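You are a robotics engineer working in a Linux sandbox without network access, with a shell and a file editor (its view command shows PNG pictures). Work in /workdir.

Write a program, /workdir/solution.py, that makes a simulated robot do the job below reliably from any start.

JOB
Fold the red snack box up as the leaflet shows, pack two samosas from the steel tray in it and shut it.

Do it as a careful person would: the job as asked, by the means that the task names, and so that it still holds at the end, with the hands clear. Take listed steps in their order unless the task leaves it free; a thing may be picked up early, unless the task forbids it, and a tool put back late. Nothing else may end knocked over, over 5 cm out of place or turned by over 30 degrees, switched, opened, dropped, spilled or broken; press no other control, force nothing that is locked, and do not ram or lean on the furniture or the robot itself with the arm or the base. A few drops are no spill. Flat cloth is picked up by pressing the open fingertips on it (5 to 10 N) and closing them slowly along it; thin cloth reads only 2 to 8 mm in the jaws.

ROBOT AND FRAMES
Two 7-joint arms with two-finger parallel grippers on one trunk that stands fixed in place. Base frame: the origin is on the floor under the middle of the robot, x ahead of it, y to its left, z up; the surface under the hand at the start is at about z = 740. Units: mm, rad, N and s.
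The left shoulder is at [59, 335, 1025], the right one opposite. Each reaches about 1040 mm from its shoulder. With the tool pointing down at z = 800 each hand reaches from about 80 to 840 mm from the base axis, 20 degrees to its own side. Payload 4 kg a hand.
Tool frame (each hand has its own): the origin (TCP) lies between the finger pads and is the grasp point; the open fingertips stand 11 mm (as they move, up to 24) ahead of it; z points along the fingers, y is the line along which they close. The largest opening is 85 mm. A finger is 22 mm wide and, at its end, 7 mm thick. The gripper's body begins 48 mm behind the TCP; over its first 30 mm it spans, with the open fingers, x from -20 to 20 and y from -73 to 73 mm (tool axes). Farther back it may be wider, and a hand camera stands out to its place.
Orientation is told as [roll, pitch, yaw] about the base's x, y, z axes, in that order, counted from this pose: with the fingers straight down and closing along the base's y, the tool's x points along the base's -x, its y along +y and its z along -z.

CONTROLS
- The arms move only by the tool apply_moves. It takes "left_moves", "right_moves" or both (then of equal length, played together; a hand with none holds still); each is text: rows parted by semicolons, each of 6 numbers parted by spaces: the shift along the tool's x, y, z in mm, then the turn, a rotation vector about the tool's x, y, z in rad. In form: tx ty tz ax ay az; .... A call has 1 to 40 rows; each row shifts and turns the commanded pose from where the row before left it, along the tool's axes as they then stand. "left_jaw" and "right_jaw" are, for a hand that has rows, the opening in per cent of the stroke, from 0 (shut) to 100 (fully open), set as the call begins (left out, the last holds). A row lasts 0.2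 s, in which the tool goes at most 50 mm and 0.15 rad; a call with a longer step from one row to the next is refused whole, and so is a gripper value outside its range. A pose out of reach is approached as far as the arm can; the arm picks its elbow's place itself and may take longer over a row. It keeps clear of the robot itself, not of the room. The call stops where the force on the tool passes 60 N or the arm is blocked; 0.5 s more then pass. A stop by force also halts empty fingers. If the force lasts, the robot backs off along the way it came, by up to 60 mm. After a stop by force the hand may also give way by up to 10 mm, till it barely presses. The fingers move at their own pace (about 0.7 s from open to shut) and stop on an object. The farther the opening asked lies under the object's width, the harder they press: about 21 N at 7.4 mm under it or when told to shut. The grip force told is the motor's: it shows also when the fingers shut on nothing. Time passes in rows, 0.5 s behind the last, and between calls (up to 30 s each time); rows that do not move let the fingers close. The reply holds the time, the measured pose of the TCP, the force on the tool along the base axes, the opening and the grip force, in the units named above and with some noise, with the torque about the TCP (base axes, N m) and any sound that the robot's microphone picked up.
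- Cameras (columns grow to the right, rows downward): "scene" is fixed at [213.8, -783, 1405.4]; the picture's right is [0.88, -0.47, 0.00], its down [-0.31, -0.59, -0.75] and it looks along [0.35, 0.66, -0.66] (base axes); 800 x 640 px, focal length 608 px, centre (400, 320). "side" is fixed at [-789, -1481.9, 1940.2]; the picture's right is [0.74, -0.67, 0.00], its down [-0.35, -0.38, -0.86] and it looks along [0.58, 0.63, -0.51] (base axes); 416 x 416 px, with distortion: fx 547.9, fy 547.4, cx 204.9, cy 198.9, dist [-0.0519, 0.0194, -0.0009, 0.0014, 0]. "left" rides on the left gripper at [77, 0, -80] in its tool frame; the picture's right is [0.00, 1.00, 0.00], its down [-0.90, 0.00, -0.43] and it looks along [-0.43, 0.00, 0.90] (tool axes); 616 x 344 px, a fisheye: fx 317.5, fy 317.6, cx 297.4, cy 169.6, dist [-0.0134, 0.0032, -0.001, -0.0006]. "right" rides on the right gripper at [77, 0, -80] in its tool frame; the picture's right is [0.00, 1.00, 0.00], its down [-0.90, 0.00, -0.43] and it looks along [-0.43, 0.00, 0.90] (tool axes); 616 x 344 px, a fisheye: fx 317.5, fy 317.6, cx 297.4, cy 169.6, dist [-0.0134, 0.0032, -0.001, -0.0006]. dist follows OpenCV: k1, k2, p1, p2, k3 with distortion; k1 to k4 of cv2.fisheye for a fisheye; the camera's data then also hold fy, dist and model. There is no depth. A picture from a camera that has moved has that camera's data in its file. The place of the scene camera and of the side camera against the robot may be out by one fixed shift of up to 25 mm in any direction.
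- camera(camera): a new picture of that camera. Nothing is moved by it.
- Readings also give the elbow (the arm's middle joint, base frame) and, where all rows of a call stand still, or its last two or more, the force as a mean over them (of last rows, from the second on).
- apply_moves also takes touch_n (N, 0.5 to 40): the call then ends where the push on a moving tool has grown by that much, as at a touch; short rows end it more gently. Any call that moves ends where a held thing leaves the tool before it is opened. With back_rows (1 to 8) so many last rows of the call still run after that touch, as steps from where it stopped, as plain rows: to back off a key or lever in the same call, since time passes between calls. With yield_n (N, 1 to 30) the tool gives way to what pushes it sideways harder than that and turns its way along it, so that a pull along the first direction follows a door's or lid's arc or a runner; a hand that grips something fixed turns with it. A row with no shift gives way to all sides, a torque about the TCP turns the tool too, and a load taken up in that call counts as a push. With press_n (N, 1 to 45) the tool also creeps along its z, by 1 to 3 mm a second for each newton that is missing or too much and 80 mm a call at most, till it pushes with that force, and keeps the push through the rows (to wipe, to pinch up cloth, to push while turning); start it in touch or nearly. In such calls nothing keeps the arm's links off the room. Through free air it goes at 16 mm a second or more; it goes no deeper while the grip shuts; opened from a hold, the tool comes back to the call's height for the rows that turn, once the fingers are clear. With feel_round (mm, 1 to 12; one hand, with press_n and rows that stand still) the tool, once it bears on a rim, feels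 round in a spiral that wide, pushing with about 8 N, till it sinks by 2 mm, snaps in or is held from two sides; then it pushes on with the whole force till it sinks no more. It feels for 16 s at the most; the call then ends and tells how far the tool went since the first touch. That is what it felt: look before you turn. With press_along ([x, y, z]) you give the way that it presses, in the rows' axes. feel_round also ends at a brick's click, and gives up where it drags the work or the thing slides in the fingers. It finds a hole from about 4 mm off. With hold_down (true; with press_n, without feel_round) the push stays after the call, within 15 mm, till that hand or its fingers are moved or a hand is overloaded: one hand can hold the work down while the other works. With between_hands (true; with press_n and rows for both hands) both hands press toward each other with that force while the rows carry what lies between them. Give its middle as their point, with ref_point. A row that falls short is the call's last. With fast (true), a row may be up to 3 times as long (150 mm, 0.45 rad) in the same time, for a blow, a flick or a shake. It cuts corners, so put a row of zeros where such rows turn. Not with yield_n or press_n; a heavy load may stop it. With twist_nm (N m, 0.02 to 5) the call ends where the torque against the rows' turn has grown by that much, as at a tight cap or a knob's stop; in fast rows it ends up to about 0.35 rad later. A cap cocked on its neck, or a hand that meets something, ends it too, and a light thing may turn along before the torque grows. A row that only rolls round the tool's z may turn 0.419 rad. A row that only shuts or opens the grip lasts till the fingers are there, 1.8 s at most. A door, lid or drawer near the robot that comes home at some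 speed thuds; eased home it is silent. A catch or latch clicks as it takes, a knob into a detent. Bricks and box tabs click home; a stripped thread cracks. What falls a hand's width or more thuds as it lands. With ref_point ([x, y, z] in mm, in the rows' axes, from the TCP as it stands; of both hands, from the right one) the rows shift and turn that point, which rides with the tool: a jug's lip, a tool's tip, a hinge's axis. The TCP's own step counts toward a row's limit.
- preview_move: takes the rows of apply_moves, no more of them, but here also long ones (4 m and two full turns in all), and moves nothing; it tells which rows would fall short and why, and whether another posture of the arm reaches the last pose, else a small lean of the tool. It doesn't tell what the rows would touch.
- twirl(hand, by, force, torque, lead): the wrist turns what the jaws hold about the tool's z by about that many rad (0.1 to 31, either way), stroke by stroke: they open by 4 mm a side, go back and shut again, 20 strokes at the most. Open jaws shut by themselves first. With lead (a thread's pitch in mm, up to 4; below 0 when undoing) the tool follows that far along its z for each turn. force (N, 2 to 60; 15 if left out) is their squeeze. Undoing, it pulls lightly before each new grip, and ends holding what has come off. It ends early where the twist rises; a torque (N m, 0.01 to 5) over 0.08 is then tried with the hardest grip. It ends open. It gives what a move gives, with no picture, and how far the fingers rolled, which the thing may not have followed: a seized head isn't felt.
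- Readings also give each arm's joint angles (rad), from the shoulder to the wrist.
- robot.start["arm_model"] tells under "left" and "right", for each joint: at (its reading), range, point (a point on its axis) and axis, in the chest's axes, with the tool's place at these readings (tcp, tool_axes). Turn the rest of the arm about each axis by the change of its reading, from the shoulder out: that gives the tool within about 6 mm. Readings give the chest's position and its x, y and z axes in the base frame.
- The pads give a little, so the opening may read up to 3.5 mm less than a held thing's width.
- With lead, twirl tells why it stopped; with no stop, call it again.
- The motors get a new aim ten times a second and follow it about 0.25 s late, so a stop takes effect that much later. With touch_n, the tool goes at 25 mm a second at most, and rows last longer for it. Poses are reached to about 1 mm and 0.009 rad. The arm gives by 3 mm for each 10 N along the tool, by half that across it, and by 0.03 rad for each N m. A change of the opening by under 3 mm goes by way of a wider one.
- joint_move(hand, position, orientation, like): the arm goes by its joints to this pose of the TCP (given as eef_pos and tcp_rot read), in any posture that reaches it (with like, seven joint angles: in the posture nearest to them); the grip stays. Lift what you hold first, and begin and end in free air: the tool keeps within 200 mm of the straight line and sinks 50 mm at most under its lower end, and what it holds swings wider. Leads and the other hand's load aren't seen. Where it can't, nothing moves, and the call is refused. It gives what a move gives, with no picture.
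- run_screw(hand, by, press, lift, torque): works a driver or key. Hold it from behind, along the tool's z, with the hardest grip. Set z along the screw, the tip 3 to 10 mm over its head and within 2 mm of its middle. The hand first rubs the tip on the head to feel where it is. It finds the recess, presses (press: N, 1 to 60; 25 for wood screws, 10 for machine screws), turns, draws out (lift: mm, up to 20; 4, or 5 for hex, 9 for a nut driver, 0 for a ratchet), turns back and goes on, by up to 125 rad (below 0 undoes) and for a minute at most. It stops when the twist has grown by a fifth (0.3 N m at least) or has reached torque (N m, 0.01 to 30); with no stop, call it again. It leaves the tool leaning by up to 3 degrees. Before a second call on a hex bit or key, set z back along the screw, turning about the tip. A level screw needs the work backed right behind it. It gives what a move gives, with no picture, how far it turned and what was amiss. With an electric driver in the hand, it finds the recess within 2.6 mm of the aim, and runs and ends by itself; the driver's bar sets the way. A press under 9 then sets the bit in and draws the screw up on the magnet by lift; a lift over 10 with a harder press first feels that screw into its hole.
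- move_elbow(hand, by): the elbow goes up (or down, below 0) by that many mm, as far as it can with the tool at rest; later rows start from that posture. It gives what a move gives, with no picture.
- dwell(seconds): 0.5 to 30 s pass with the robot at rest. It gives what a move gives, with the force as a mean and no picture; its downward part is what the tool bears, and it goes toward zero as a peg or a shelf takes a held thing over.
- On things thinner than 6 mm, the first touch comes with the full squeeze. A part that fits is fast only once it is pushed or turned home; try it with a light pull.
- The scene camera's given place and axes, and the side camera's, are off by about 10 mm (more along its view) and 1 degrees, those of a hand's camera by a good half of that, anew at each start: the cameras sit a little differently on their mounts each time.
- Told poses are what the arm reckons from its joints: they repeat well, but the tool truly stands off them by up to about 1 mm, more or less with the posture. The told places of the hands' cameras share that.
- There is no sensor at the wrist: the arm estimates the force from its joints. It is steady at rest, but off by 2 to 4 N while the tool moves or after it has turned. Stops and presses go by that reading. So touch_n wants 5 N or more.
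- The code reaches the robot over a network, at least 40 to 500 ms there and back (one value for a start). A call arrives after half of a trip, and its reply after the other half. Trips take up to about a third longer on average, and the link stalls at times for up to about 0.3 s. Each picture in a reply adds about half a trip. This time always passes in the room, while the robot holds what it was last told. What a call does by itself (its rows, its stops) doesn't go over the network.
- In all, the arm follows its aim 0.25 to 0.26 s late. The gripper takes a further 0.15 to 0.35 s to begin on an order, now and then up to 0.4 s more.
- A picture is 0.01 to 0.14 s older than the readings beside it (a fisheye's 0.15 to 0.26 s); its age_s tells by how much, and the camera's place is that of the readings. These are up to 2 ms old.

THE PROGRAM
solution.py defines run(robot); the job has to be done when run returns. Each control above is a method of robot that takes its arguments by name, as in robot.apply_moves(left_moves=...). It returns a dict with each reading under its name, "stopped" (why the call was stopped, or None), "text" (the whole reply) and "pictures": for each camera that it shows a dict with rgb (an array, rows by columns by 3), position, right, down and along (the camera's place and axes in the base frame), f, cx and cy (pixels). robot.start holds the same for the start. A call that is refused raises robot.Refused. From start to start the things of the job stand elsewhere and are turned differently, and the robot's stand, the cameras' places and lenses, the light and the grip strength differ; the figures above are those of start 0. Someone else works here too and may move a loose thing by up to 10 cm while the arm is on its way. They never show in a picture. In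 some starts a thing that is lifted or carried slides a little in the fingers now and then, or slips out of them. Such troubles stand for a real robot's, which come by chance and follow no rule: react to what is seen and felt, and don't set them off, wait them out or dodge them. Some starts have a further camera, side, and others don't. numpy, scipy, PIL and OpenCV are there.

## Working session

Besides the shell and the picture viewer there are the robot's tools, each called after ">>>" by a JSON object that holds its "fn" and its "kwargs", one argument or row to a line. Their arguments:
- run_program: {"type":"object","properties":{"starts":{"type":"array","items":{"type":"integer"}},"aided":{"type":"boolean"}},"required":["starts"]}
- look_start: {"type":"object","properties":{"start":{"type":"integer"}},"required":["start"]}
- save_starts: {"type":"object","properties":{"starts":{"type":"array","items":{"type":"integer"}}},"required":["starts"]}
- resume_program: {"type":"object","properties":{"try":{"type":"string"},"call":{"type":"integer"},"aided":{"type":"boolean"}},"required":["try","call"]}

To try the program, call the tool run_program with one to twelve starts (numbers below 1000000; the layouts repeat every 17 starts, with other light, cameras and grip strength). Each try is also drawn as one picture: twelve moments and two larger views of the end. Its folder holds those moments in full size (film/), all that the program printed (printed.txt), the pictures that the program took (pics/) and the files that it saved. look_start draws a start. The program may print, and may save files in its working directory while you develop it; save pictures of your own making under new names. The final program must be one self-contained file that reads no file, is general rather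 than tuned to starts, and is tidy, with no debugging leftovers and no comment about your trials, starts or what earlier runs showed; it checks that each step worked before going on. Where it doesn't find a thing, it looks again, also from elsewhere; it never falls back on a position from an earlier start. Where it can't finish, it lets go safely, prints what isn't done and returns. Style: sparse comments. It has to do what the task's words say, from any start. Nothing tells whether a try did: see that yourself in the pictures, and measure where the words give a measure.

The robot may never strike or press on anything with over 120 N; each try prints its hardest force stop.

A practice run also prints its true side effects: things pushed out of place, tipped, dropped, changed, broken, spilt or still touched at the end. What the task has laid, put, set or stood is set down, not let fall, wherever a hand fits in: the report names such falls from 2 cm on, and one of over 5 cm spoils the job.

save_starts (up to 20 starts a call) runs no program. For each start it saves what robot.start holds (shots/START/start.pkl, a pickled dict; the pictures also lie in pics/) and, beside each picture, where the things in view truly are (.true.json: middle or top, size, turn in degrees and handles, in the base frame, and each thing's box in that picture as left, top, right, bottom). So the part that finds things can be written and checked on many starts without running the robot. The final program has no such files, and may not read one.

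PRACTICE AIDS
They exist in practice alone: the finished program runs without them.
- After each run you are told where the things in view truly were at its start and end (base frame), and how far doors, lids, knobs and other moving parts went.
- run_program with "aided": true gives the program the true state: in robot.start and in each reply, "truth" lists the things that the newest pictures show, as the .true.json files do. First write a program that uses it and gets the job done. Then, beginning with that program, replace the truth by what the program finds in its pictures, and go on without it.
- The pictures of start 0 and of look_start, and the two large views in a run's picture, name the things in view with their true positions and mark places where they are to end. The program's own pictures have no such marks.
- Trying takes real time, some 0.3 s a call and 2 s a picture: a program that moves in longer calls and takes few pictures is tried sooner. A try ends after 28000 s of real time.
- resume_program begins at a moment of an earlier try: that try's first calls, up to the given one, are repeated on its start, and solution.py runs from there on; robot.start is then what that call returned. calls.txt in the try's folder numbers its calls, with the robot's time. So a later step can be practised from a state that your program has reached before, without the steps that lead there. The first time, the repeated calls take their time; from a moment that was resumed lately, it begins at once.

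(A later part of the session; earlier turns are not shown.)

```bash
cd /workdir; cat src/f_job.py; cat mk.py
```

```text
# ---------------------------------------------------------------- the whole job

PARK = {LEFT: (380, 380, 1050), RIGHT: (380, -480, 1050)}
SURVEY = {RIGHT: (((0, -130), 250, 100), ((50, -80), 250, 180), ((0, -40), 250, 260), ((0, -100), 130, 180)),
          LEFT: (((0, 0), 250, 100), ((50, 40), 250, 180), ((0, 60), 250, 250), ((0, 100), 130, 180))}
FLAT = np.r_[40, 40, 10, np.full(len(STATE) - 3, 0.05)]
LONG_FIT = (20, 20, 12, 8, 5, 4, 4, 4)
MIDDLE = -80


def parked(hand):
    return np.array(PARK[hand], float), rz(180) @ DOWN


def find_blank(views):
    middle = Box(np.r_[450, -150, np.zeros(len(STATE) - 2)])
    return search_box(views, middle, np.array((252, 300)), range(-66, 67, 6))


def survey(rig):
    """Finds the flat blank and calibrates the cameras on it. Returns the hands' views."""
    views = [View(camera, rig.robot.start['pictures'][camera], rig.reading) for camera in rig.mounts]
    for hand in HANDS:
        rig.straighten(hand, parked(hand))
    for _ in range(3):
        rig.wait(0.5)
        rig.box = find_blank(views + [rig.view('scene')])[0]
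        views = []
        for hand, spots in SURVEY.items():
            for point, height, yaw in spots:
                rig.travel(hand, rig.viewpoint(hand, point, height, yaw - rig.box['turn']), jaw=OPEN)
                rig.wait(0.5)
                views.append(rig.view(hand))
            rig.travel(hand, parked(hand))
        fit = max((Fit(views, box, FLAT, rig.mounts, True, LONG_FIT) for box in find_blank(views)), key=Fit.score)
        if min(Fit([view], fit.box, FLAT / 100, fit.mounts, spans=(4,)).support()[0] for view in views) > 0.6:
            break
        views = views[-3:]
    else:
        raise Failed('the flat box was not found')
    rig.box, rig.mounts = fit.box, fit.mounts
    return [view.mount(rig.mounts[view.camera]) for view in views]


def free_table(box, views):
    """A function that tells, for places of the blank, how far it stays from all but bare table."""
    cell = 4
    area = table_grid(box.origin[:2], (480, 640), cell)
    free = np.uint8(box.cast(box.origin + (0, 0, 1e5), area.reshape(-1, 3))[1].reshape(area.shape[:2]) >= 0)
    free = cv2.dilate(free, np.ones((5, 5), np.uint8))
    for view in views:
        wood = np.uint8((view.sample(bare_wood(view), area - (0, 0, CARD)) > 0.5) & ~view.hidden(area))
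        free |= cv2.morphologyEx(wood, cv2.MORPH_OPEN, np.ones((3, 3), np.uint8))
    free = cv2.morphologyEx(free, cv2.MORPH_CLOSE, np.ones((2, 2), np.uint8))
    edge = np.argmax(free.mean(0) > 0.25)
    free[:, max(edge - 4, 0):edge + 2] = 1  # the table's near edge needs less room than things do
    space = cell * cv2.distanceTransform(np.pad(free, 1), cv2.DIST_L2, 5)[1:-1, 1:-1]
    rim = np.vstack([panel.marks[::4, :2] for panel in PANELS.values()])

    def clearance(places):
        c, s = unit(places[:, 2:])
        x = places[:, :1] + c * rim[:, 0] - s * rim[:, 1] - area[0, 0, 0]
        y = places[:, 1:2] + s * rim[:, 0] + c * rim[:, 1] - area[0, 0, 1]
        return space[np.clip(y / cell + 0.5, 0, space.shape[0] - 1).astype(int),
                     np.clip(x / cell + 0.5, 0, space.shape[1] - 1).astype(int)].min(1)

    return clearance


def pushed(box, pushes):
    """Places of the blank after pushes, each a shift across its length and a turn about its middle."""
    shift, turn = pushes.T
    middle = box.world((0, MIDDLE, 0))[:2, None] + shift * unit(box['turn'] + turn / 2)
    return np.r_[middle - MIDDLE * unit(box['turn'] + turn + 90), [box['turn'] + turn]].T


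def best_push(box, clearance):
    """The push over free table that lays the blank best for both arms; zero if it lies well."""
    pushes = np.stack(np.meshgrid(np.arange(-220, 221, 4), np.arange(-44, 45, 2)), -1).reshape(-1, 2)
    places, effort = pushed(box, pushes), np.abs(pushes) @ (1, 4)
    x, _, turn = places.T
    cost = (((x - 435 + 1.8 * turn) / 22) ** 2 + ((turn + 6) / 9) ** 2
            + (np.maximum(40 - clearance(places), 0) / 9) ** 2 + 1.5 * (effort > 0) + effort / 400)
    least = min(12, clearance(box.values[None, :3])[0] - 4)
    return next(push for push in pushes[np.argsort(cost)]
                if clearance(pushed(box, np.linspace((0, 0), push, 12))).min() >= least)


def push_blank(rig, push):
    """Each hand sets its shut fingers on the table beside the blank and pushes at the edge."""
    edges = {LEFT: (SIDE_U + WALL, 50), RIGHT: (WING_U + 41, -240)}
    sides = {hand: 1 if push[0] < push[1] * DEG * (v - MIDDLE) else -1 for hand, (_, v) in edges.items()}
    rows = int(max(np.abs(push) @ (1, 3) / 8, 6))
    boxes = [Box(np.r_[p, rig.box.values[3:]]) for p in pushed(rig.box, np.linspace((0, 0), push, rows))]

    def at(hand, slant, box, h=0, clear=0):
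        s, (u, v) = sides[hand], edges[hand]
        R = box.axes @ attitude(90, -s * slant) @ DOWN
        return box.world(((u + clear) * s, v, h - 1 - slant / 10)) - R @ (0, 7 * s, 24.2), R

    slants = {hand: rig.easiest(hand, (8, 15, 25, 35), lambda k: [at(hand, k, boxes[i]) for i in (0, -1)])
              for hand in HANDS}
    for hand in HANDS:
        rig.travel(hand, at(hand, slants[hand], boxes[0], 130, -40), jaw=0)
    if rig.look() > 4:
        return
    for hand, slant in slants.items():
        rig.move(hand, at(hand, slant, boxes[0], 60, 5), at(hand, slant, boxes[0], 10, 5), at(hand, slant, boxes[0], clear=5))
    rig.play({hand: [at(hand, slant, box) for box in boxes] + [
        at(hand, slant, boxes[-1], *up) for up in ((0, 0), (2, 3), (14, 4), (50, 0), (90, -10))]
        for hand, slant in slants.items()})
    rig.box = boxes[-1]
    for hand in HANDS:
        rig.home(hand)
    rig.look()


def make_room(rig, views):
    clearance = free_table(rig.box, views)
    for _ in range(4):
        push = best_push(rig.box, clearance)
        if not push.any():
            break
        push_blank(rig, push)
    for hand in HANDS:
        rig.home(hand)


def samosas_seen(rig, centre, half=400, cell=2.5):
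    rig.wait(0.5)
    return find_samosas(rig.view(LEFT), centre, half, cell)


def corners(rig, samosa):
    middle, angle = samosa
    return rig.box.local([np.r_[middle + (2 * SAMOSA - 2) * unit(angle + k), TABLE] for k in (0, 120, 240)])[:, :2]


def packed(rig, samosa):
    """It lies in the box, clear of where the wings and the flap come down."""
    u, v = corners(rig, samosa).T
    return np.abs(u).max() < 82 and v.min() > -86 and v.max() < 72


def look_in_box(rig):
    rig.travel(LEFT, rig.viewpoint(LEFT, (-30, 30), 170), jaw=OPEN)
    return [s for s in samosas_seen(rig, rig.box.origin[:2], 130, 1.5) if np.abs(corners(rig, s).mean(0)).max() < 95]


def find_loose_samosa(rig):
    for point in ((0, 300), (-120, 420), (120, 420), (-150, 100), (150, 100)):
        rig.travel(LEFT, rig.viewpoint(LEFT, point, 230), jaw=OPEN)
        for samosa in samosas_seen(rig, rig.box.world((*point, 0))[:2]):
            if not packed(rig, samosa):
                return samosa
    raise Failed('no further samosa was found')


def samosa_grip(rig, samosa, others, height):
    """A pose with one pad at a tip and the other at the side opposite, the fingers clear of other things."""
    def cost(angle):
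        fingers = np.array([samosa[0] + r * unit(angle) for r in (52, -35)])
        clear = [np.linalg.norm(fingers - middle, axis=1).min() - 45 for middle, _ in others]
        u, v = np.abs(rig.box.local(np.c_[fingers, (0, 0)])[:, :2]).T
        clear += list(np.abs(np.maximum(u - SIDE_U, v - EAR_V)) - 25)
        return abs(angle % 180 - 90) / 30 - min(min(clear), 18)

    angle = min(samosa[1] + np.array((0, 120, 240)), key=cost)
    return np.r_[samosa[0] + (SAMOSA / 2 - 1) * unit(angle), TABLE + height], rz(angle % 180 + 90) @ DOWN


def pick_samosa(rig, samosa):
    """Looks from close by till the samosa is seen at rest, and grips it. True if it is held."""
    others = []
    for _ in range(4):
        rig.travel(LEFT, samosa_grip(rig, samosa, others, 120), jaw=76)
        before, seen = samosa[0], samosas_seen(rig, samosa[0], 180, 1)
        if not seen:
            return False
        samosa, *others = sorted(seen, key=lambda s: np.linalg.norm(s[0] - before))
        if np.linalg.norm(samosa[0] - before) < 6:
            rig.travel(LEFT, samosa_grip(rig, samosa, others, 70))
            if rig.move(LEFT, samosa_grip(rig, samosa, others, 26), step=5, touch_n=8):
                return False
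            rig.jaw(LEFT, 50, 6)
            rig.shift(LEFT, (0, 0, 30), step=10)
            return rig.opening(LEFT) > 51
    return False


def place_samosa(rig, place):
    """Carries the samosa low over the table, over the front wall, and sets it down."""
    slant = rig.easiest(LEFT, (0, -10, -20), lambda k: [rig.at((*place, 26), attitude(180, k), (0, 0, 0))])

    def over(*point):
        return rig.at(point, attitude(180, slant), (0, 0, 0))

    u, v, _ = rig.box.local(rig.aim[LEFT][0])
    way = [over(u, 190, 58), over(u, 150, 90)] if v > 190 else [rig.shifted(LEFT, (0, 0, 34))]
    try:
        rig.move(LEFT, *way, over(*place, 90), step=25)
        if rig.opening(LEFT) > 51 and not rig.move(LEFT, over(*place, 45), step=5, touch_n=12):
            rig.move(LEFT, over(*place, 25), step=3, touch_n=8)
    except Blocked:
        rig.shift(LEFT, (0, 0, 25 - rig.box.local(rig.aim[LEFT][0])[2]), step=3, touch_n=8)
    rig.jaw(LEFT, 68)


def pack_samosas(rig, extra):
    for _ in range(6):
        inside = look_in_box(rig)
        good = [corners(rig, s).mean(0) for s in inside if packed(rig, s)]
        rig.packed = len(good)
        if rig.packed >= 2:
            break
        samosa = next((s for s in inside if not packed(rig, s)), None) or find_loose_samosa(rig)
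        if pick_samosa(rig, samosa):
            places = [(38, -6), (-38, -6)]
            place_samosa(rig, max(places, key=lambda p: min([np.linalg.norm(g - p) for g in good], default=0)))
        rig.shift(LEFT, (0, 0, 80), step=20)
    rig.home(LEFT)


def bent(name, angle):
    return lambda rig: rig.box[name] > angle


def front_rolled(rig):
    return rig.box['front'] > 30 and rig.box['top'] + rig.box['inner'] > 45


def front_locked(rig):
    """Seen folded down, and both tabs were heard or it has been pressed home twice."""
    return rig.box['top'] + rig.box['inner'] > 155 and (rig.clicks >= 2 or rig.tries > 1)


def lid_shut(rig):
    return rig.box['back'] > 80 and rig.box['back'] + rig.box['lid'] > 175


# Expected are the angles that the step should leave, others what else may come of it.
Step = namedtuple('Step', 'name act done expected others')


def crease(name, act, panel, least, expected, others):
    return Step(name, act, bent(panel, least), {panel: expected}, [{panel: angle} for angle in others])


def plan():
    sides, ends = {1: 'far', -1: 'near'}, {1: 'front', -1: 'back'}
    fronts = [dict(front=f, top=t, inner=i) for f in (0, 30, 50, 70) for t, i in ((0, 0), (20, 5), (27, 38), (35, 70))]
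    for s in (-1, 1):
        yield crease(f'raise the {sides[s]} side', partial(fold_side, s=s), ('side', s), 72, 82, (0, 20, 40, 60, 105))
    for e, least, expected in ((-1, 82, 90), (1, 70, 80)):
        for s in (1, -1):
            yield crease(f'turn the {sides[s]} {ends[e]} ear in', partial(fold_ear, s=s, e=e), ('ear', s, e),
                         least, expected, (0, 20, 40, 60, 110))
    yield Step('roll the front wall', fold_front, front_rolled, dict(front=50, top=27, inner=38), fronts)
    yield Step('lock the front wall', lock_front, front_locked, LOCKED, fronts[8:])
    yield Step('raise the back wall', fold_back, bent('back', 33), dict(back=45, lid=30),
               [dict(back=b, lid=k) for b in (0, 20, 35, 55) for k in (0, 20, 35, 50, 70)])
    for s in (1, -1):
        yield crease(f'bend the {sides[s]} wing', partial(roll_wing, s=s), ('wing', s), 52, 68, (0, 20, 45, 90))
    for s in (-1, 1):
        yield crease(f'crease the {sides[s]} wing', partial(pinch_wing, s=s), ('wing', s), 82, 96, (68, 82, 115))
    yield Step('bend the flap', roll_flap, bent('flap', 40), dict(back=37, lid=33, flap=53),
               [dict(flap=angle) for angle in (0, 25, 75)])
    yield Step('pack two samosas', pack_samosas, lambda rig: rig.packed >= 2, {}, [])
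    yield Step('shut the lid', shut_lid, lid_shut, dict(back=88, lid=92, flap=87),
               [dict(back=b, lid=k, flap=55) for b in (50, 70, 85) for k in (40, 60, 80)])


def retreat(rig):
    """Lets go of everything and takes both hands clear."""
    for hand in sorted(HANDS, key=lambda h: h == rig.holder):
        if hand != rig.holder:
            rig.sync(hand)
            with suppress(OutOfReach):
                rig.jaw(hand, min(OPEN, rig.opening(hand) + 20))
                rig.move(hand, (rig.aim[hand][0] - 50 * rig.aim[hand][1][:, 2], rig.aim[hand][1]), step=10)
        rig.home(hand)


def perform(rig, step):
    """Tries the step, each time a little harder, till the pictures show it done."""
    rig.tries = 0
    for _ in range(5):
        if step.done(rig) or rig.tries == 3:
            break
        try:
            step.act(rig, 3 * rig.tries)
        except Moved:
            retreat(rig)
            rig.look()
            continue
        except Blocked:
            retreat(rig)
        rig.tries += 1
        rig.inspect(step.expected, step.others)
    if not step.done(rig):
        raise Failed('could not ' + step.name)


def run(robot):
    rig = Rig(robot)
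    steps = list(plan())
    try:
        make_room(rig, survey(rig))
        while steps:
            perform(rig, steps[0])
            steps.pop(0)
        print('The box is folded, holds two samosas and is shut.')
    except (Failed, Blocked, robot.Refused) as trouble:
        if rig.box is not None:
            with suppress(Blocked, robot.Refused):
                retreat(rig)
        print('Stopped: %s. Not done: %s.' % (trouble, ', '.join(step.name for step in steps)))
#!/usr/bin/env python3
"""mk.py final | mk.py [last] | mk.py RUN STEP [last]  (prints the call to resume from)"""
import sys,glob,base64,re,py_compile
src=''.join(open(f).read() for f in sorted(glob.glob('/workdir/src/*.py')))
a=sys.argv[1:]
if a!=['final']:
    saved,first,call=None,0,0
    if len(a)>=2:
        run=sorted(glob.glob('/workdir/runs/%s*'%a[0]),key=len)[0]; first=int(a[1]); a=a[2:]
        saved=base64.b64encode(open(run+'/state%02d.pkl'%first,'rb').read()).decode()
        call=int(re.search(r'STEP %d call (\d+)'%first,open(run+'/log.txt').read())[1]); print('resume',run.split('/')[-1],call)
    src+=open('/workdir/dev/debug.py').read()+'SAVED,FIRST,LAST,CALL=%r,%d,%d,%d\n'%(saved,first,int(a[0]) if a else 99,call)
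open('/workdir/solution.py','w').write(src); py_compile.compile('/workdir/solution.py',doraise=True)
```

```bash
cd /workdir; cat src/c_vision.py; cat dev/debug.py
```

```text
# ---------------------------------------------------------------- seeing

SHOULDER = {LEFT: np.array([60.0, 330, 1025]), RIGHT: np.array([60.0, -330, 1025])}
UPPER_ARM, FOREARM, WRIST = 421.0, 314.4, 309.5


def tool_pose(reading, hand):
    R = Rotation.from_euler('xyz', reading[hand + '_tcp_rot']).as_matrix() @ DOWN
    return np.array(reading[hand + '_eef_pos'], float), R


def tip_length(opening):
    return float(np.interp(opening, (15, 30, 45, 60, 75, 85), (24.2, 23.4, 21.7, 18.9, 14.7, 11)))


def hand_spheres(pose, opening, whole=True):
    """The hand as rows of x, y, z, radius; without whole, only the fingers."""
    half, tip = opening / 2, tip_length(opening)
    balls = [(0, s * y, z, r) for s in (1, -1) for y, z, r in (
        (half + 3, tip - 8, 12), (half + 3, tip - 22, 12), (half + 5, tip - 36, 14),
        (0.7 * half + 18, tip - 54, 20), (0.3 * half + 40, -62, 22))]
    if whole:
        balls += [(0, 0, z, 44) for z in range(-85, -330, -45)]
        balls += [(80, 0, -95, 32), (-42, 0, -113, 28), (50, 22, -180, 28), (50, -22, -180, 28)]
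    balls = np.array(balls, float)
    return np.c_[pose[0] + balls[:, :3] @ pose[1].T, balls[:, 3]]


def robot_spheres(reading, camera):
    """What of the robot may stand in the way of that camera."""
    parts = []
    for hand in HANDS:
        p, R = pose = tool_pose(reading, hand)
        parts.append(hand_spheres(pose, reading[hand + '_opening'], hand != camera))
        if hand != camera:
            elbow = reading[hand + '_elbow']
            links = np.r_[np.linspace(p - WRIST * R[:, 2], elbow, 8), np.linspace(elbow, SHOULDER[hand], 9)]
            parts.append(np.c_[links, np.full(len(links), 55)])
    return np.vstack(parts)


def balanced(rgb):
    """Logarithms of red, green and blue, with the camera's colour cast taken out."""
    colour = np.log(cv2.GaussianBlur(rgb.astype(np.float32), (0, 0), 0.7) + 8)
    bright = colour[colour.min(-1) > 4.4]
    warmth = bright[:, 0] - bright[:, 2]
    counts, bins = np.histogram(warmth, 25, (-0.24, 0.26))
    grey = bright[np.abs(warmth - bins[counts.argmax()] - 0.01) < 0.03]
    return cv2.split(colour - np.median(grey, 0) if len(grey) else colour)


class View:
    """One picture. A mount is the camera's true shift and turn in its own axes."""

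    def __init__(self, camera, picture, reading):
        self.camera, self.picture = camera, picture
        self.told = np.array([picture[k] for k in ('right', 'down', 'along')], float).T
        self.pixel = 1 / picture['f']
        self.spheres = robot_spheres(reading, camera)
        r, g, b = balanced(picture['rgb'])
        self.warmth, self.redness, self.yellowness = r - b, r - g, g - b
        self.maps = {GREY: np.clip(1 - self.warmth / 0.5, 0, 1.5),
                     RED: np.clip((self.redness - 0.22) / 0.7, 0, 1.2)}
        self.mount(np.zeros(6))

    def mount(self, mount):
        self.eye = np.array(self.picture['position'], float) + self.told @ mount[:3]
        self.axes = self.told @ Rotation.from_rotvec(mount[3:] * DEG).as_matrix()
        return self

    def project(self, points):
        c = self.picture
        x, y, z = np.moveaxis((points - self.eye) @ self.axes, -1, 0)
        if c.get('model') == 'fisheye':
            r = np.hypot(x, y) + 1e-9
            t = np.arctan2(r, z)
            scale = t * np.polyval(np.r_[c['dist'][3::-1], 1], t * t) / r
            a, b = x * scale, y * scale
            ahead = t < 1.05
        else:
            a, b = x / np.maximum(z, 1), y / np.maximum(z, 1)
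            ahead = (z > 1) & (a * a + b * b < 1.5)
            if 'dist' in c:
                k1, k2, p1, p2, k3 = c['dist']
                r2 = a * a + b * b
                scale = np.polyval((k3, k2, k1, 1), r2)
                a, b = (a * scale + 2 * p1 * a * b + p2 * (r2 + 2 * a * a),
                        b * scale + 2 * p2 * a * b + p1 * (r2 + 2 * b * b))
        col, row = c['cx'] + c['f'] * a, c['cy'] + c.get('fy', c['f']) * b
        return np.where(ahead, col, -9).astype(np.float32), row.astype(np.float32)

    def sample(self, image, points):
        """Values of image at a two-dimensional array of points; nan outside the picture."""
        return cv2.remap(image, *self.project(points), cv2.INTER_LINEAR, borderValue=np.nan)

    def hidden(self, points):
        rays, centres = points - self.eye, self.spheres[:, :3] - self.eye
        along = normed(rays) @ centres.T
        inside = dot(centres, centres) - along ** 2 < (self.spheres[:, 3] + 3) ** 2
        return (inside & (along > 0) & (along < np.linalg.norm(rays, axis=-1)[..., None] + 10)).any(-1)

    def match(self, box):
        """How well the picture's colours bear out the box, counted over a fan of rays."""
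        a, b = np.meshgrid(np.arange(-54, 54, 0.8) * DEG, np.arange(-31, 31, 0.8) * DEG)
        off_axis = np.hypot(a, b)
        shrink = np.sinc(off_axis / np.pi)
        points = self.eye + 400 * np.stack([a * shrink, b * shrink, np.cos(off_axis)], -1) @ self.axes.T
        grey, red = (self.sample(self.maps[tone], points) for tone in (GREY, RED))
        shown = np.isfinite(grey) & ~self.hidden(points)
        colour = box.cast(self.eye, points[shown])[0]
        return (np.where(red[shown] > 0.5, 1, -1)[colour == RED].sum()
                + np.where(grey[shown] > 0.5, 0.5, -1)[colour == GREY].sum())

    def edges(self, box, span):
        """Expected border points and how many pixels off each is found; nan where it is not."""
        points, across, owner, colour = box.outline(self.eye, self.pixel)
        steps = np.arange(-span - 3, span + 4)
        lines = points[:, None] + steps[:, None] * across[:, None]
        profile = np.zeros(lines.shape[:2], np.float32)
        for tone in (GREY, RED):
            if (colour == tone).any():
                profile[colour == tone] = self.sample(self.maps[tone], lines[colour == tone])
        keep = np.isfinite(profile[:, span:span + 7]).all(1) & ~self.hidden(points)
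        points, across, owner, p = points[keep], across[keep], owner[keep], profile[keep]
        inside = (p[:, :-6] + p[:, 1:-5] + p[:, 2:-4]) / 3
        outside = (p[:, 4:-2] + p[:, 5:-1] + p[:, 6:]) / 3
        drop = np.nan_to_num(np.where(inside > 0.5, inside - outside, 0))
        best = np.argmax(np.minimum(drop, 0.6) + 0.3 * drop - 0.2 * (steps[3:-3] / span) ** 2, 1)
        rows = np.arange(len(p))[:, None]
        window = best[:, None] + np.arange(7)
        fall = np.maximum(-np.diff(np.nan_to_num(p[rows, window]), axis=1), 0) ** 2
        offset = steps[best + 3] + fall @ np.arange(-2.5, 3) / (fall.sum(1) + 1e-9)
        found = drop[rows[:, 0], best] > 0.3
        found &= ~self.hidden(points + offset[:, None] * across)
        return points, across, owner, np.where(found, offset, np.nan)


class Fit:
    """Moves the box model, and with calibrate the camera mounts, onto the borders seen."""

    def __init__(self, views, box, spread, mounts, calibrate=False, spans=(20, 12, 8, 5, 4, 4)):
        cameras = sorted({v.camera for v in views}) if calibrate else []
        self.mounts = dict(mounts)
        start = np.r_[box.values, np.ravel([mounts[c] for c in cameras])]
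        prior = 1 / np.r_[spread, (6, 6, 15, 0.7, 0.7, 0.7) * len(cameras)] ** 2
        x, n = start.copy(), len(STATE)
        for span in spans:
            J, error, weight, owners = self.measure(views, Box(x[:n]), span, cameras)
            found = np.isfinite(error)
            J, e, step = J[found], error[found], np.zeros(len(x))
            for scale in np.geomspace(span / 2, max(span / 8, 0.8), 4):
                w = weight[found] / (1 + ((e - J @ step) / scale) ** 2) ** 2
                H = J.T @ (J * w[:, None]) + np.diag(prior)
                step = np.linalg.solve(H, J.T @ (w * e) + prior * (start - x))
            x += step
            for k, c in enumerate(cameras):
                self.mounts[c] = x[n + 6 * k:n + 6 * k + 6]
        self.box = Box(x[:n])
        self.sigma = dict(zip(STATE, np.sqrt(np.diag(np.linalg.inv(H)))))
        agree = np.zeros(len(error), bool)
        agree[found] = np.abs(e - J @ step) < 2
        self.expected = np.bincount(owners, minlength=len(NAMES))
        self.agreeing = np.bincount(owners, agree, minlength=len(NAMES))

    def measure(self, views, box, span, cameras):
        creases = [(R @ PANELS[k].axis, t + R @ PANELS[k].point) for k, (R, t) in box.frames.items()]
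        axes, pivots = np.array(creases).transpose(1, 0, 2)
        axes[0], pivots[0] = (0, 0, 1), box.origin
        parts = []
        for view in views:
            points, across, owner, offset = view.mount(self.mounts[view.camera]).edges(box, span)
            grad = across / dot(across, across)[:, None]
            turns = dot(np.cross(points[:, None] - pivots, grad[:, None]), axes) * DEG * CARRIES.T[owner]
            own = -np.c_[grad @ view.axes, np.cross(points - view.eye, grad) @ view.axes * DEG]
            J = np.hstack([grad[:, :2], turns] + [own * (c == view.camera) for c in cameras])
            parts.append((J, offset, np.full(len(J), 0.25), owner))
        return [np.concatenate(part) for part in zip(*parts)]

    def support(self, *names):
        """Share of the expected border that was seen, and how many points that is."""
        pick = [NAMES.index(name) for name in names] or slice(None)
        agreeing = self.agreeing[pick].sum()
        return agreeing / max(self.expected[pick].sum(), 1), agreeing

    def score(self):
        return self.agreeing.sum() - 0.5 * self.expected.sum()


def table_grid(centre, half, cell):
    x, y = np.meshgrid(*[np.arange(c - r, c + r + 1, cell) for c, r in zip(centre, half)])
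    return np.stack([x, y, np.full(x.shape, TABLE + CARD)], -1)


def search_box(views, box, half, turns, cell=6):
    """The best few places of the box, as it is folded, within half of where it is thought to be."""
    reach = np.array((420, 420))
    area = table_grid(box.origin[:2], reach + half, cell)
    patch = table_grid(box.origin[:2], reach, cell)
    kernel = np.ones((7, 7), np.uint8)
    images = []
    for view in views:
        shown = ~view.hidden(area)
        grey, red = (np.minimum(view.sample(view.maps[tone], area), 1) for tone in (GREY, RED))
        wood = 1 - np.maximum(grey, red)
        images.append([np.nan_to_num(m - 0.5) * shown.astype(np.float32) for m in (wood, grey, red)])
    places = []
    for turn in turns:
        turned, total = box.changed({'turn': turn}), 0
        for view, maps in zip(views, images):
            colour, owner = (a.reshape(patch.shape[:2]) for a in turned.cast(view.eye, patch.reshape(-1, 3)))
            body = (owner >= 0).astype(np.uint8)
            masks = (2.0 * (cv2.dilate(body, kernel) - body), colour == GREY, colour == RED)
            total += sum(cv2.matchTemplate(m, k.astype(np.float32), cv2.TM_CCORR) for m, k in zip(maps, masks))
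        row, col = np.unravel_index(total.argmax(), total.shape)
        x, y = box.origin[:2] - half + cell * np.array((col, row))
        places.append((total.max(), turned.changed({'x': x, 'y': y})))
    return [place for _, place in sorted(places, key=lambda p: -p[0])[:3]]


def bare_wood(view):
    return ((view.warmth > 0.25) & (view.redness < 0.42) & (view.yellowness > 0.12)
            & (view.yellowness < 0.52)).astype(np.float32)


SAMOSA = 19.5


def find_samosas(view, centre, half, cell):
    """Yellow triangles as (middle, direction of one tip), the clearest first."""
    wood = bare_wood(view) > 0
    wood = np.median(view.yellowness[wood]) if wood.mean() > 0.05 else 0.27
    area = table_grid(centre, (half, half), cell)
    image = np.minimum(*[view.sample(view.yellowness, area + (0, 0, h)) for h in (2, 19)]) - wood
    image = np.where(np.isnan(image) | view.hidden(area), 0, np.clip(image, -0.15, 0.25)).astype(np.float32)
    spots = table_grid((0, 0), np.full(2, cell * np.ceil(48 / cell)), cell)[..., :2]
    scores = []
    for angle in range(0, 120, 5):
        sides = spots @ np.array([-unit(angle + k) for k in (0, 120, 240)]).T - SAMOSA
        out = sides.max(-1)
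        near = np.linalg.norm(spots, axis=-1) < 34
        masks = [near & (out < -1), near & (out < 0) & (out > -4)]
        masks += [near & (sides[..., k] == out) & (out > 0) & (out < 5) for k in range(3)]
        body, rim, *around = [cv2.filter2D(image, -1, np.float32(m / m.sum())) for m in masks]
        clear = (body > 0.05) & (rim - np.max(around, 0) > 0.04)
        scores.append(np.where(clear, rim - np.mean(around, 0), 0))
    scores, found = np.array(scores), []
    while scores.max() > 0.07:
        k, row, col = np.unravel_index(scores.argmax(), scores.shape)
        found.append((area[row, col, :2], 5 * k))
        scores[:, np.linalg.norm(area - area[row, col], axis=-1) < 40] = 0
    return found




# ================= dev only
import pickle as _pk, base64 as _b64, traceback as _tb
np.set_printoptions(precision=1, suppress=True, linewidth=200)
_TN={'left side':('side',1),'right side':('side',-1),'left front ear':('ear',1,1),'right front ear':('ear',-1,1),'left back ear':('ear',1,-1),'right back ear':('ear',-1,-1),'front wall':'front','wall top':'top','inner wall':'inner','back wall':'back','lid':'lid','left lid wing':('wing',1),'right lid wing':('wing',-1),'lid flap':'flap'}
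_SH=dict(zip(_TN.values(),'Sf Sn Eff Efn Ebf Ebn F T I B Lid Wf Wn Tk'.split()))
_GEO={'back wall':(0,-91.6),'front wall':(0,91.6),'left side':(96.5,0),'right side':(-96.5,0)}
class _G: n=0; truth={}; other=[]; views=[]; log=None; looks=0; rig=None; pose=None
def _out(*a):
    _G.log.write(' '.join(map(str,a))+'\n'); _G.log.flush()
def _take(r):
    if 'truth' not in r: return
    T={t['name'][14:]:t for t in r['truth'] if t['name'].startswith('red snack')}
    _G.other=[t for t in r['truth'] if not t['name'].startswith('red snack')]
    for k,t in T.items():
        if k in _TN: _G.truth[_TN[k]]=t['now']
    if '' in T:
        A=np.array([(0,0)]+[_GEO[k] for k in _GEO if k in T],float); P=np.array([T['']['centre'][:2]]+[T[k]['pivot'][:2] for k in _GEO if k in T],float)
        a=A-A.mean(0);p=P-P.mean(0)
        th=np.arctan2((a[:,0]*p[:,1]-a[:,1]*p[:,0]).sum(),(a*p).sum())/DEG if len(A)>2 else T['']['yaw']%360-180
        _G.pose=np.r_[P.mean(0)-rz(th)[:2,:2]@A.mean(0),th]; _G.tilt=T['']['tilt']
class _Proxy:
    def __init__(s,r): s.r=r; s.start=r.start; s.Refused=r.Refused; _take(r.start)
    def __getattr__(s,k):
        def f(**kw):
            _G.n+=1; old=dict(_G.truth); r=getattr(s.r,k)(**kw); _take(r); g=_G.rig
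            msg=[l[:160] for l in r['text'].split('\n') if not l.startswith(('t:','left_','right_','chest','left joints','right joints','taken','stops so far')) and 'as much as was asked' not in l]
            if k!='camera' and g.box is not None:
                h=LEFT if 'left_moves' in kw or kw.get('hand')==LEFT else RIGHT if 'right_moves' in kw or kw.get('hand')==RIGHT else _G.hand
                _G.hand=h; p,R=tool_pose(r,h); fr=_tb.extract_stack(); who=[x for x in fr if x.name not in ('f','play','move','shift','jaw','travel','wait','note','<lambda>')][-1]
                ch=' '.join('%s=%.0f'%(_SH[q],v) for q,v in _G.truth.items() if abs(v-old.get(q,0))>0.7)
                d='' if _G.pose is None else 'box%s%s'%(np.r_[g.box.local(np.r_[_G.pose[:2],0])[:2],_G.pose[2]-g.box['turn']],' tilt%s'%_G.tilt if _G.tilt else '')
                _out('  #%d %s:%d %s%s F%s o%.0f'%(_G.n,who.name,who.lineno,h[0],g.box.local(p+R@(0,0,tip_length(r[h+'_opening']))).round(),(np.array(r[h+'_contact_force'])@g.box.axes).round(),r[h+'_opening']),ch,d,*msg,k if k=='joint_move' else '')
            elif msg: _out('  #%d'%_G.n,*msg)
            return r
        return f
_G.hand=RIGHT
def _report(rig,tag):
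    b=rig.box; s='LOOK #%d %s'%(_G.n,tag)
    if _G.pose is not None: s+=' err%s'%(b.values[:3]-_G.pose)
    s+=' '+' '.join('%s=%.0f%s'%(_SH[k],b[k],'(%.0f)'%_G.truth[k] if k in _G.truth and abs(_G.truth[k]-b[k])>2.5 else '') for k in _SH if abs(b[k])>3 or abs(_G.truth.get(k,0))>3)
    if rig.fit: s+=' sup %.2f/%d'%rig.fit.support()
    _out(s)
_view=Rig.view
def _v(s,c):
    v=_view(s,c); _G.views.append((c,v.picture,{k:x for k,x in s.reading.items() if k not in('pictures','truth','arm_model')})); return v
Rig.view=_v
def _dump(rig,**kw):
    _pk.dump(dict(views=_G.views,mounts=rig.mounts,box=rig.box.values,truth=dict(_G.truth),pose=_G.pose,other=_G.other,**kw),open('look%03d.pkl'%_G.n,'wb')); _G.views=[]
_look=Rig.look
def _l(s,expected=None,others=(),views=()):
    before=s.box.values
    try: return _look(s,expected,others,views)
    finally: _dump(s,before=before,expected=expected,others=others); _report(s,'*' if expected else '')
Rig.look=_l
_survey=survey
def survey(rig):
    try: return _survey(rig)
    finally: _dump(rig); _report(rig,'survey %s'%rig.box.values[:3]); _out(rig.mounts)
_handy=best_push
def best_push(box,c):
    p=_handy(box,c); q=pushed(box,p[None]); _out('PLACE',box.values[:3],p,q[0],c(np.r_[box.values[None,:3],q])); return p
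_seen=samosas_seen
def samosas_seen(rig,*a,**k):
    r=_seen(rig,*a,**k); _dump(rig,args=a)
    _out('SAMOSAS #%d'%_G.n,[(p,q) for p,q in r],'true',[(np.array(t['centre'])+np.r_[8.6*unit(t['yaw']-90),0],(t['yaw']+90)%120,t['tilt']) for t in _G.other if t['name']=='samosa']); return r
_retreat=retreat
def retreat(rig):
    _out('RETREAT',_tb.format_exc().strip().split('\n')[-1]); print('retreat at',_G.n); _retreat(rig)
_perform=perform
def perform(rig,e):
    k=[x.name for x in plan()].index(e.name)
    if k<FIRST: return
    if k>LAST: return
    _pk.dump({q:(v.values if q=='box' else v) for q,v in vars(rig).items() if q not in('robot','fit','reading')},open('state%02d.pkl'%k,'wb'))
    _out('STEP %d call %d %s t=%.0f'%(k,_G.n,e.name,rig.reading['t']))
    def wrapped(*a):
        if a[-1]: _out('RETRY',k); print('retry',e.name,a[1:])
        return e.act(*a)
    _perform(rig,e._replace(act=wrapped))
_init=Rig.__init__
def _i(s,robot):
    if 'left_eef_pos' not in robot.start: robot.start=robot.dwell(seconds=0.5)
    _init(s,robot); _G.rig=s
    if SAVED:
        vars(s).update(_pk.loads(_b64.b64decode(SAVED))); s.box=Box(s.box)
Rig.__init__=_i
_run=run
def run(robot):
    global survey,make_room
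    _G.log=open('log.txt','w'); _G.n=CALL; p=_Proxy(robot); _G.rig=type('x',(),dict(box=None))
    if SAVED: survey=make_room=lambda *a:None
    _run(p); _out('END',_G.n,{_SH[k]:v for k,v in _G.truth.items()})
```

```bash
cd /workdir; ls runs/060_start6; awk '/STEP 7/,/STEP 8/' runs/060_start6/log.txt | cut -c1-260 | head -70
```

```text
calls.txt
film
film.png
log.txt
look030.pkl
look035.pkl
look043.pkl
look053.pkl
look069.pkl
look078.pkl
look094.pkl
look103.pkl
look113.pkl
look117.pkl
look127.pkl
look137.pkl
look147.pkl
look151.pkl
look161.pkl
look165.pkl
look181.pkl
look215.pkl
pics
printed.txt
solution.py
state00.pkl
state01.pkl
state02.pkl
state03.pkl
state04.pkl
state05.pkl
state06.pkl
state07.pkl
STEP 7 call 181 lock the front wall t=414
  #182 lock_front:826 l[  0. 150. 120.] F[-1. -0. -2.] o85  box[1.5 0.2 0. ] 
  #183 lock_front:827 l[ -1. 119.  59.] F[-2. -0. -1.] o85  box[1.5 0.2 0. ] 
  #184 lock_front:828 l[-0. 65. 62.] F[-2.  4. -2.] o85 Sf=79 Eff=88 F=84 Sn=80 Efn=88 box[1.5 0.2 0. ] 
  #185 lock_front:834 l[ 0. 82. 49.] F[-1.  8. -2.] o60 Eff=84 F=67 T=27 Efn=84 I=55 box[ 1.6 -0.2 -0.1] 
  #186 lock_front:834 l[ 0. 81. 45.] F[ 0.  9. -1.] o56 T=29 I=64 box[ 1.2 -0.4  0. ] 
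  #187 lock_front:834 l[ 0. 80. 41.] F[ 1.  8. -1.] o52 Eff=84 F=68 T=24 I=77 box[ 1.3 -0.6 -0. ] 
  #188 lock_front:834 l[ 0. 77. 39.] F[-1.  6.  1.] o51 Eff=89 F=73 T=13 Efn=87 I=90 box[ 1.3 -0.6 -0. ] 
  #189 lock_front:834 l[ 0. 79. 36.] F[-2.  3.  3.] o48 Sf=84 Eff=86 F=71 Sn=84 T=15 I=96 box[ 1.3 -0.6 -0. ] 
  #190 lock_front:834 l[ 1. 79. 34.] F[-1.  4.  7.] o46 Sf=86 Eff=87 F=73 Sn=86 T=6 Efn=87 I=107 box[ 1.3 -0.6 -0. ] 
  #191 lock_front:834 l[ 1. 79. 33.] F[-1.  0.  7.] o46 Sf=87 F=74 Sn=87 I=111 box[ 1.3 -0.6 -0. ] 
  #192 lock_front:834 l[ 0. 80. 32.] F[-0. -3. 11.] o46 Sf=88 Sn=88 T=7 I=111 box[ 1.3 -0.6 -0. ] 
  #193 lock_front:834 l[ 1. 79. 31.] F[ 2. -6. 12.] o45  box[ 1.3 -0.6 -0. ] 
  #194 lock_front:835 l[ 0. 80. 28.] F[-0. -5.  9.] o45 Sf=90 Eff=90 F=78 Sn=90 T=9 Efn=90 I=114 box[ 1.2 -0.4  0. ] 
  #195 let_go:664 r[  3. -47.  79.] F[-0.  1.  2.] o0 Eff=89 Efn=89 box[ 1.1  2.8 -0.3] 
  #196 lock_front:839 r[-75.  85.  69.] F[-1. -0.  1.] o0  box[ 1.2  3.8 -0.1] 
  #197 lock_front:840 r[-75.  84.  48.] F[-5. -3. 23.] o0 B=-1 F=80 I=115 box[ 1.3  4.4 -0.3] tilt1 
  #198 lock_front:842 l[ 1. 85. 26.] F[ 0. -1. -2.] o45  box[ 1.3  4.4 -0.3] tilt1 
  #199 lock_front:842 l[ 1. 85. 26.] F[ 1. -1. -3.] o45  box[ 1.4  4.7 -0.4] tilt2 
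  #200 lock_front:842 l[ 1. 85. 26.] F[ 1. -0. -3.] o45  box[ 1.4  4.7 -0.4] tilt2 
  #201 lock_front:842 l[ 1. 85. 26.] F[ 2. -0. -2.] o45  box[ 1.4  4.7 -0.4] tilt2 
  #202 lock_front:842 l[ 1. 85. 26.] F[ 1. -0. -2.] o45  box[ 1.4  4.7 -0.4] tilt2 
  #203 lock_front:845 r[-86.  63. 107.] F[ 0.  2. -1.] o0 B=-0 F=80 T=9 box[ 1.2  5.  -0.1] 
  #204 home:636 r[  50. -170.  195.] F[2. 1. 0.] o0  box[ 1.2  5.  -0.1] 
  #205 straighten:616 r[  49. -171.  195.] F[ 3. -0.  1.] o0  box[ 1.5  5.3 -0.3] joint_move
  #206 lock_front:847 l[ 1. 85. 27.] F[-1.  0. -2.] o45 T=12 I=114 box[ 1.4  5.1 -0.3] 
  #207 home:636 l[ 50. 160. 198.] F[ 1.  1. -4.] o45 Sf=88 Eff=87 F=66 Sn=88 T=9 Efn=87 I=108 box[51.  95.6  0.1] tilt23 
  #208 inspect:709 l[ 50. 160. 198.] F[ 0.  1. -3.] o45  box[51.  95.4  0.1] tilt23 
  #211 inspect:713 l[-40. 129. 199.] F[-1.  0. -2.] o45 B=5 box[ 20.9 106.2  69. ] tilt23 
  #212 inspect:713 r[ -40. -190.  195.] F[3. 1. 0.] o0  box[ 21.8 107.3  69.9] tilt23 
  #213 look:676 r[ -40. -190.  195.] F[3. 1. 0.] o0  box[ 21.8 107.3  69.9] tilt23 
LOOK #215 * err[ -38.4 -102.6  -69.9] Sf=81(88) Sn=84(88) Eff=78(87) Efn=78(87) Ebf=90 Ebn=96(94) F=52(66) T=28(9) I=25(108) B=-0(5) sup 0.09/56
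RETREAT <run_path>.Blocked: the box is not to be seen
  #216 retreat:1288 l[-40. 129. 203.] F[-1.  1. -1.] o66 B=0 Sf=81 Eff=80 F=51 Sn=83 T=19 Efn=81 I=69 box[15.9 84.1 62.5] heard: thud 
  #217 retreat:1289 l[-39. 129. 253.] F[-0.  0. -3.] o66  box[15.9 84.1 62.5] 
  #218 home:636 l[ 50. 160. 204.] F[-1. -0. -2.] o66  box[15.9 84.1 62.5] 
  #219 retreat:1288 r[ -40. -190.  195.] F[ 2. -0.  0.] o20  box[15.9 84.1 62.5] 
  #220 retreat:1289 r[ -40. -190.  246.] F[ 2. -0.  0.] o20  box[15.9 84.1 62.5] 
  #221 home:636 r[  50. -169.  196.] F[0. 0. 1.] o20  box[15.9 84.1 62.5] 
END 221 {'Ebf': 88.3, 'B': 0.1, 'Sf': 81.3, 'Wf': 0.6, 'Lid': -0.1, 'Ebn': 93.7, 'Eff': 80.3, 'F': 50.6, 'Sn': 82.6, 'Wn': 0.1, 'T': 18.9, 'Tk': 0.0, 'Efn': 81.3, 'I': 69.4}
```

```bash
cd /workdir; for s in 8 9 15; do echo == $s; awk '/STEP 7/,/STEP 8/' runs/060_start$s/log.txt | cut -c1-150 | sed 's/lock_front/lf/; s/box\[.*//' | head -19; done
```

```text
== 8
STEP 7 call 182 lock the front wall t=464
  #183 lf:826 l[ -0. 150. 119.] F[-1. -2.  0.] o85  
  #184 lf:827 l[ -1. 119.  58.] F[ 1. -1.  0.] o85  
  #185 lf:828 l[ 0. 66. 61.] F[1. 3. 1.] o85 Sn=81 Sf=79 F=82 Efn=88 Eff=88 
  #186 lf:834 l[-1. 76. 52.] F[-1. -1.  1.] o55 F=88 T=23 Efn=89 Eff=89 I=49 
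  #187 lf:834 l[-0. 74. 46.] F[-1.  1.  2.] o51 F=88 T=28 Efn=90 Eff=91 I=58 
  #188 lf:834 l[-1. 74. 42.] F[-1.  1.  4.] o46 Sf=80 T=29 I=70 
  #189 lf:834 l[-1. 74. 40.] F[-2.  0.  6.] o43 Sf=81 Eff=90 I=78 
  #190 lf:834 l[-0. 75. 38.] F[-2. -0.  9.] o40 T=27 Efn=89 Eff=89 I=88 
  #191 lf:834 l[-0. 76. 36.] F[-2.  1. 11.] o36 Sn=82 Sf=82 I=96 
  #192 lf:834 l[-0. 78. 33.] F[-3. -2. 12.] o30 Sn=84 Sf=84 T=29 I=104 
  #193 lf:834 l[-0. 80. 31.] F[-2. -2. 12.] o25 Sn=85 Sf=85 T=34 I=110 
  #194 lf:834 l[-0. 83. 27.] F[-2. -3. 11.] o19 Sn=86 Sf=86 T=42 I=115 
  #195 lf:835 l[-0. 88. 23.] F[-3.  1. 11.] o9 Sn=88 Sf=88 F=91 T=57 I=122 
  #196 let_go:664 r[  1. -50.  78.] F[ 1. -0. -2.] o0 T=59 I=120 
  #197 lf:839 r[-50.  14.  90.] F[ 2. -6. -2.] o0 B=-1 T=60 I=120 
RETREAT <run_path>.OutOfReach: a place is out of reach
  #198 retreat:1288 l[ 1. 90. 24.] F[-2. -2.  2.] o29 B=-0 F=88 T=47 I=102 
  #199 retreat:1289 l[-7. 94. 61.] F[ 0.  4. -6.] o29 B=2 F=87 Lid=2 T=44 I=99 
== 9
STEP 7 call 181 lock the front wall t=379
  #182 lf:826 l[ -1. 149. 121.] F[-0. -1. -0.] o85  
  #183 lf:827 l[  0. 120.  57.] F[1. 1. 0.] o85  
  #184 lf:828 l[ 0. 66. 61.] F[1. 4. 0.] o85 Sn=80 Efn=88 F=83 Sf=78 Eff=88 
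  #185 lf:834 l[ 1. 83. 49.] F[-1.  8. -0.] o61 Efn=84 F=68 T=31 I=50 Eff=84 
  #186 lf:834 l[ 1. 82. 45.] F[-2. 11.  1.] o57 F=67 T=34 I=58 
  #187 lf:834 l[ 1. 81. 41.] F[-0.  8.  3.] o53 F=69 T=28 I=73 Eff=86 
  #188 lf:834 l[ 1. 78. 39.] F[-1.  4.  6.] o52 Efn=87 F=74 T=18 I=84 Sf=79 Eff=90 
  #189 lf:834 l[ 1. 80. 36.] F[-1.  2.  6.] o48 Sn=84 Efn=86 F=72 T=22 I=89 Sf=84 Eff=86 
  #190 lf:834 l[ 1. 79. 34.] F[ 1. -1.  8.] o47 Sn=85 Efn=87 F=74 T=14 I=99 Sf=85 Eff=87 
  #191 lf:834 l[ 1. 80. 33.] F[-0. -3.  9.] o46 Sn=86 F=75 T=12 I=104 Sf=86 
  #192 lf:834 l[ 1. 80. 32.] F[ 1. -6. 11.] o46 Sn=87 I=106 Sf=87 
  #193 lf:834 l[ 1. 80. 31.] F[  1. -11.  12.] o46  
  #194 lf:835 l[ 1. 81. 28.] F[  3. -11.  10.] o45 Sn=90 Efn=89 F=78 I=113 Sf=90 Eff=89 
  #195 let_go:664 r[  2. -49.  76.] F[-2.  0.  1.] o0  
  #196 lf:839 r[-75.  85.  70.] F[ 0.  1. -0.] o0  
  #197 lf:840 r[-75.  85.  48.] F[-4.  2. 21.] o0 B=-2 
  #198 lf:842 l[ 1. 85. 27.] F[ 1. -4.  0.] o44  
  #199 lf:842 l[ 1. 85. 27.] F[ 2. -3.  0.] o44  
== 15
STEP 7 call 168 lock the front wall t=432
  #169 lf:826 l[ -0. 149. 119.] F[-1. -0. -2.] o85  
  #170 lf:827 l[ -1. 120.  58.] F[-1.  1. -1.] o85  
  #171 lf:828 l[ 0. 65. 61.] F[-3.  4.  0.] o85 Sf=79 F=83 Eff=88 Sn=80 Efn=88 
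  #172 lf:834 l[-0. 76. 51.] F[ 0.  0. -0.] o54 F=87 Eff=89 T=22 I=50 Efn=89 
  #173 lf:834 l[-0. 76. 51.] F[-2.  1. -1.] o55  
  #174 lf:834 l[ 0. 81. 45.] F[-2. 11.  0.] o58 F=68 Eff=84 T=19 I=57 Efn=84 
  #175 lf:834 l[ 1. 81. 40.] F[-3. 10.  1.] o53 F=66 I=69 
  #176 lf:834 l[ 1. 81. 37.] F[-2. 11.  1.] o50 T=20 I=76 
  #177 lf:834 l[ 1. 80. 35.] F[-3.  8.  5.] o50 F=69 Eff=84 T=16 I=81 Efn=84 
  #178 lf:834 l[ 1. 78. 34.] F[-1.  3.  5.] o49 F=72 Eff=86 I=83 Efn=85 
  #179 lf:834 l[ 1. 78. 33.] F[-1. -1.  9.] o49 F=74 Eff=89 I=84 
  #180 lf:834 l[ 1. 79. 32.] F[-2. -2. 11.] o49 Sf=79 Eff=88 I=87 
  #181 lf:834 l[ 1. 81. 32.] F[-2. -4.  9.] o48 Sf=80 F=72 Eff=85 Sn=80 I=89 
  #182 lf:835 l[ 0. 84. 27.] F[-1. -3.  7.] o48 Sf=82 Eff=86 Sn=82 T=18 I=90 Efn=86 
  #183 let_go:664 r[  3. -48.  79.] F[ 1. -2.  1.] o0  
  #184 lf:839 r[-75.  82.  71.] F[-2. -8.  2.] o0 B=-2 
  #185 lf:840 r[-75.  82.  52.] F[-9. -8. 35.] o0 Sf=86 Eff=87 Sn=86 I=96 Efn=87 
  #186 lf:842 l[ 4. 91. 21.] F[2. 5. 1.] o49 Sf=88 F=72 Sn=88 T=18 I=100 
```

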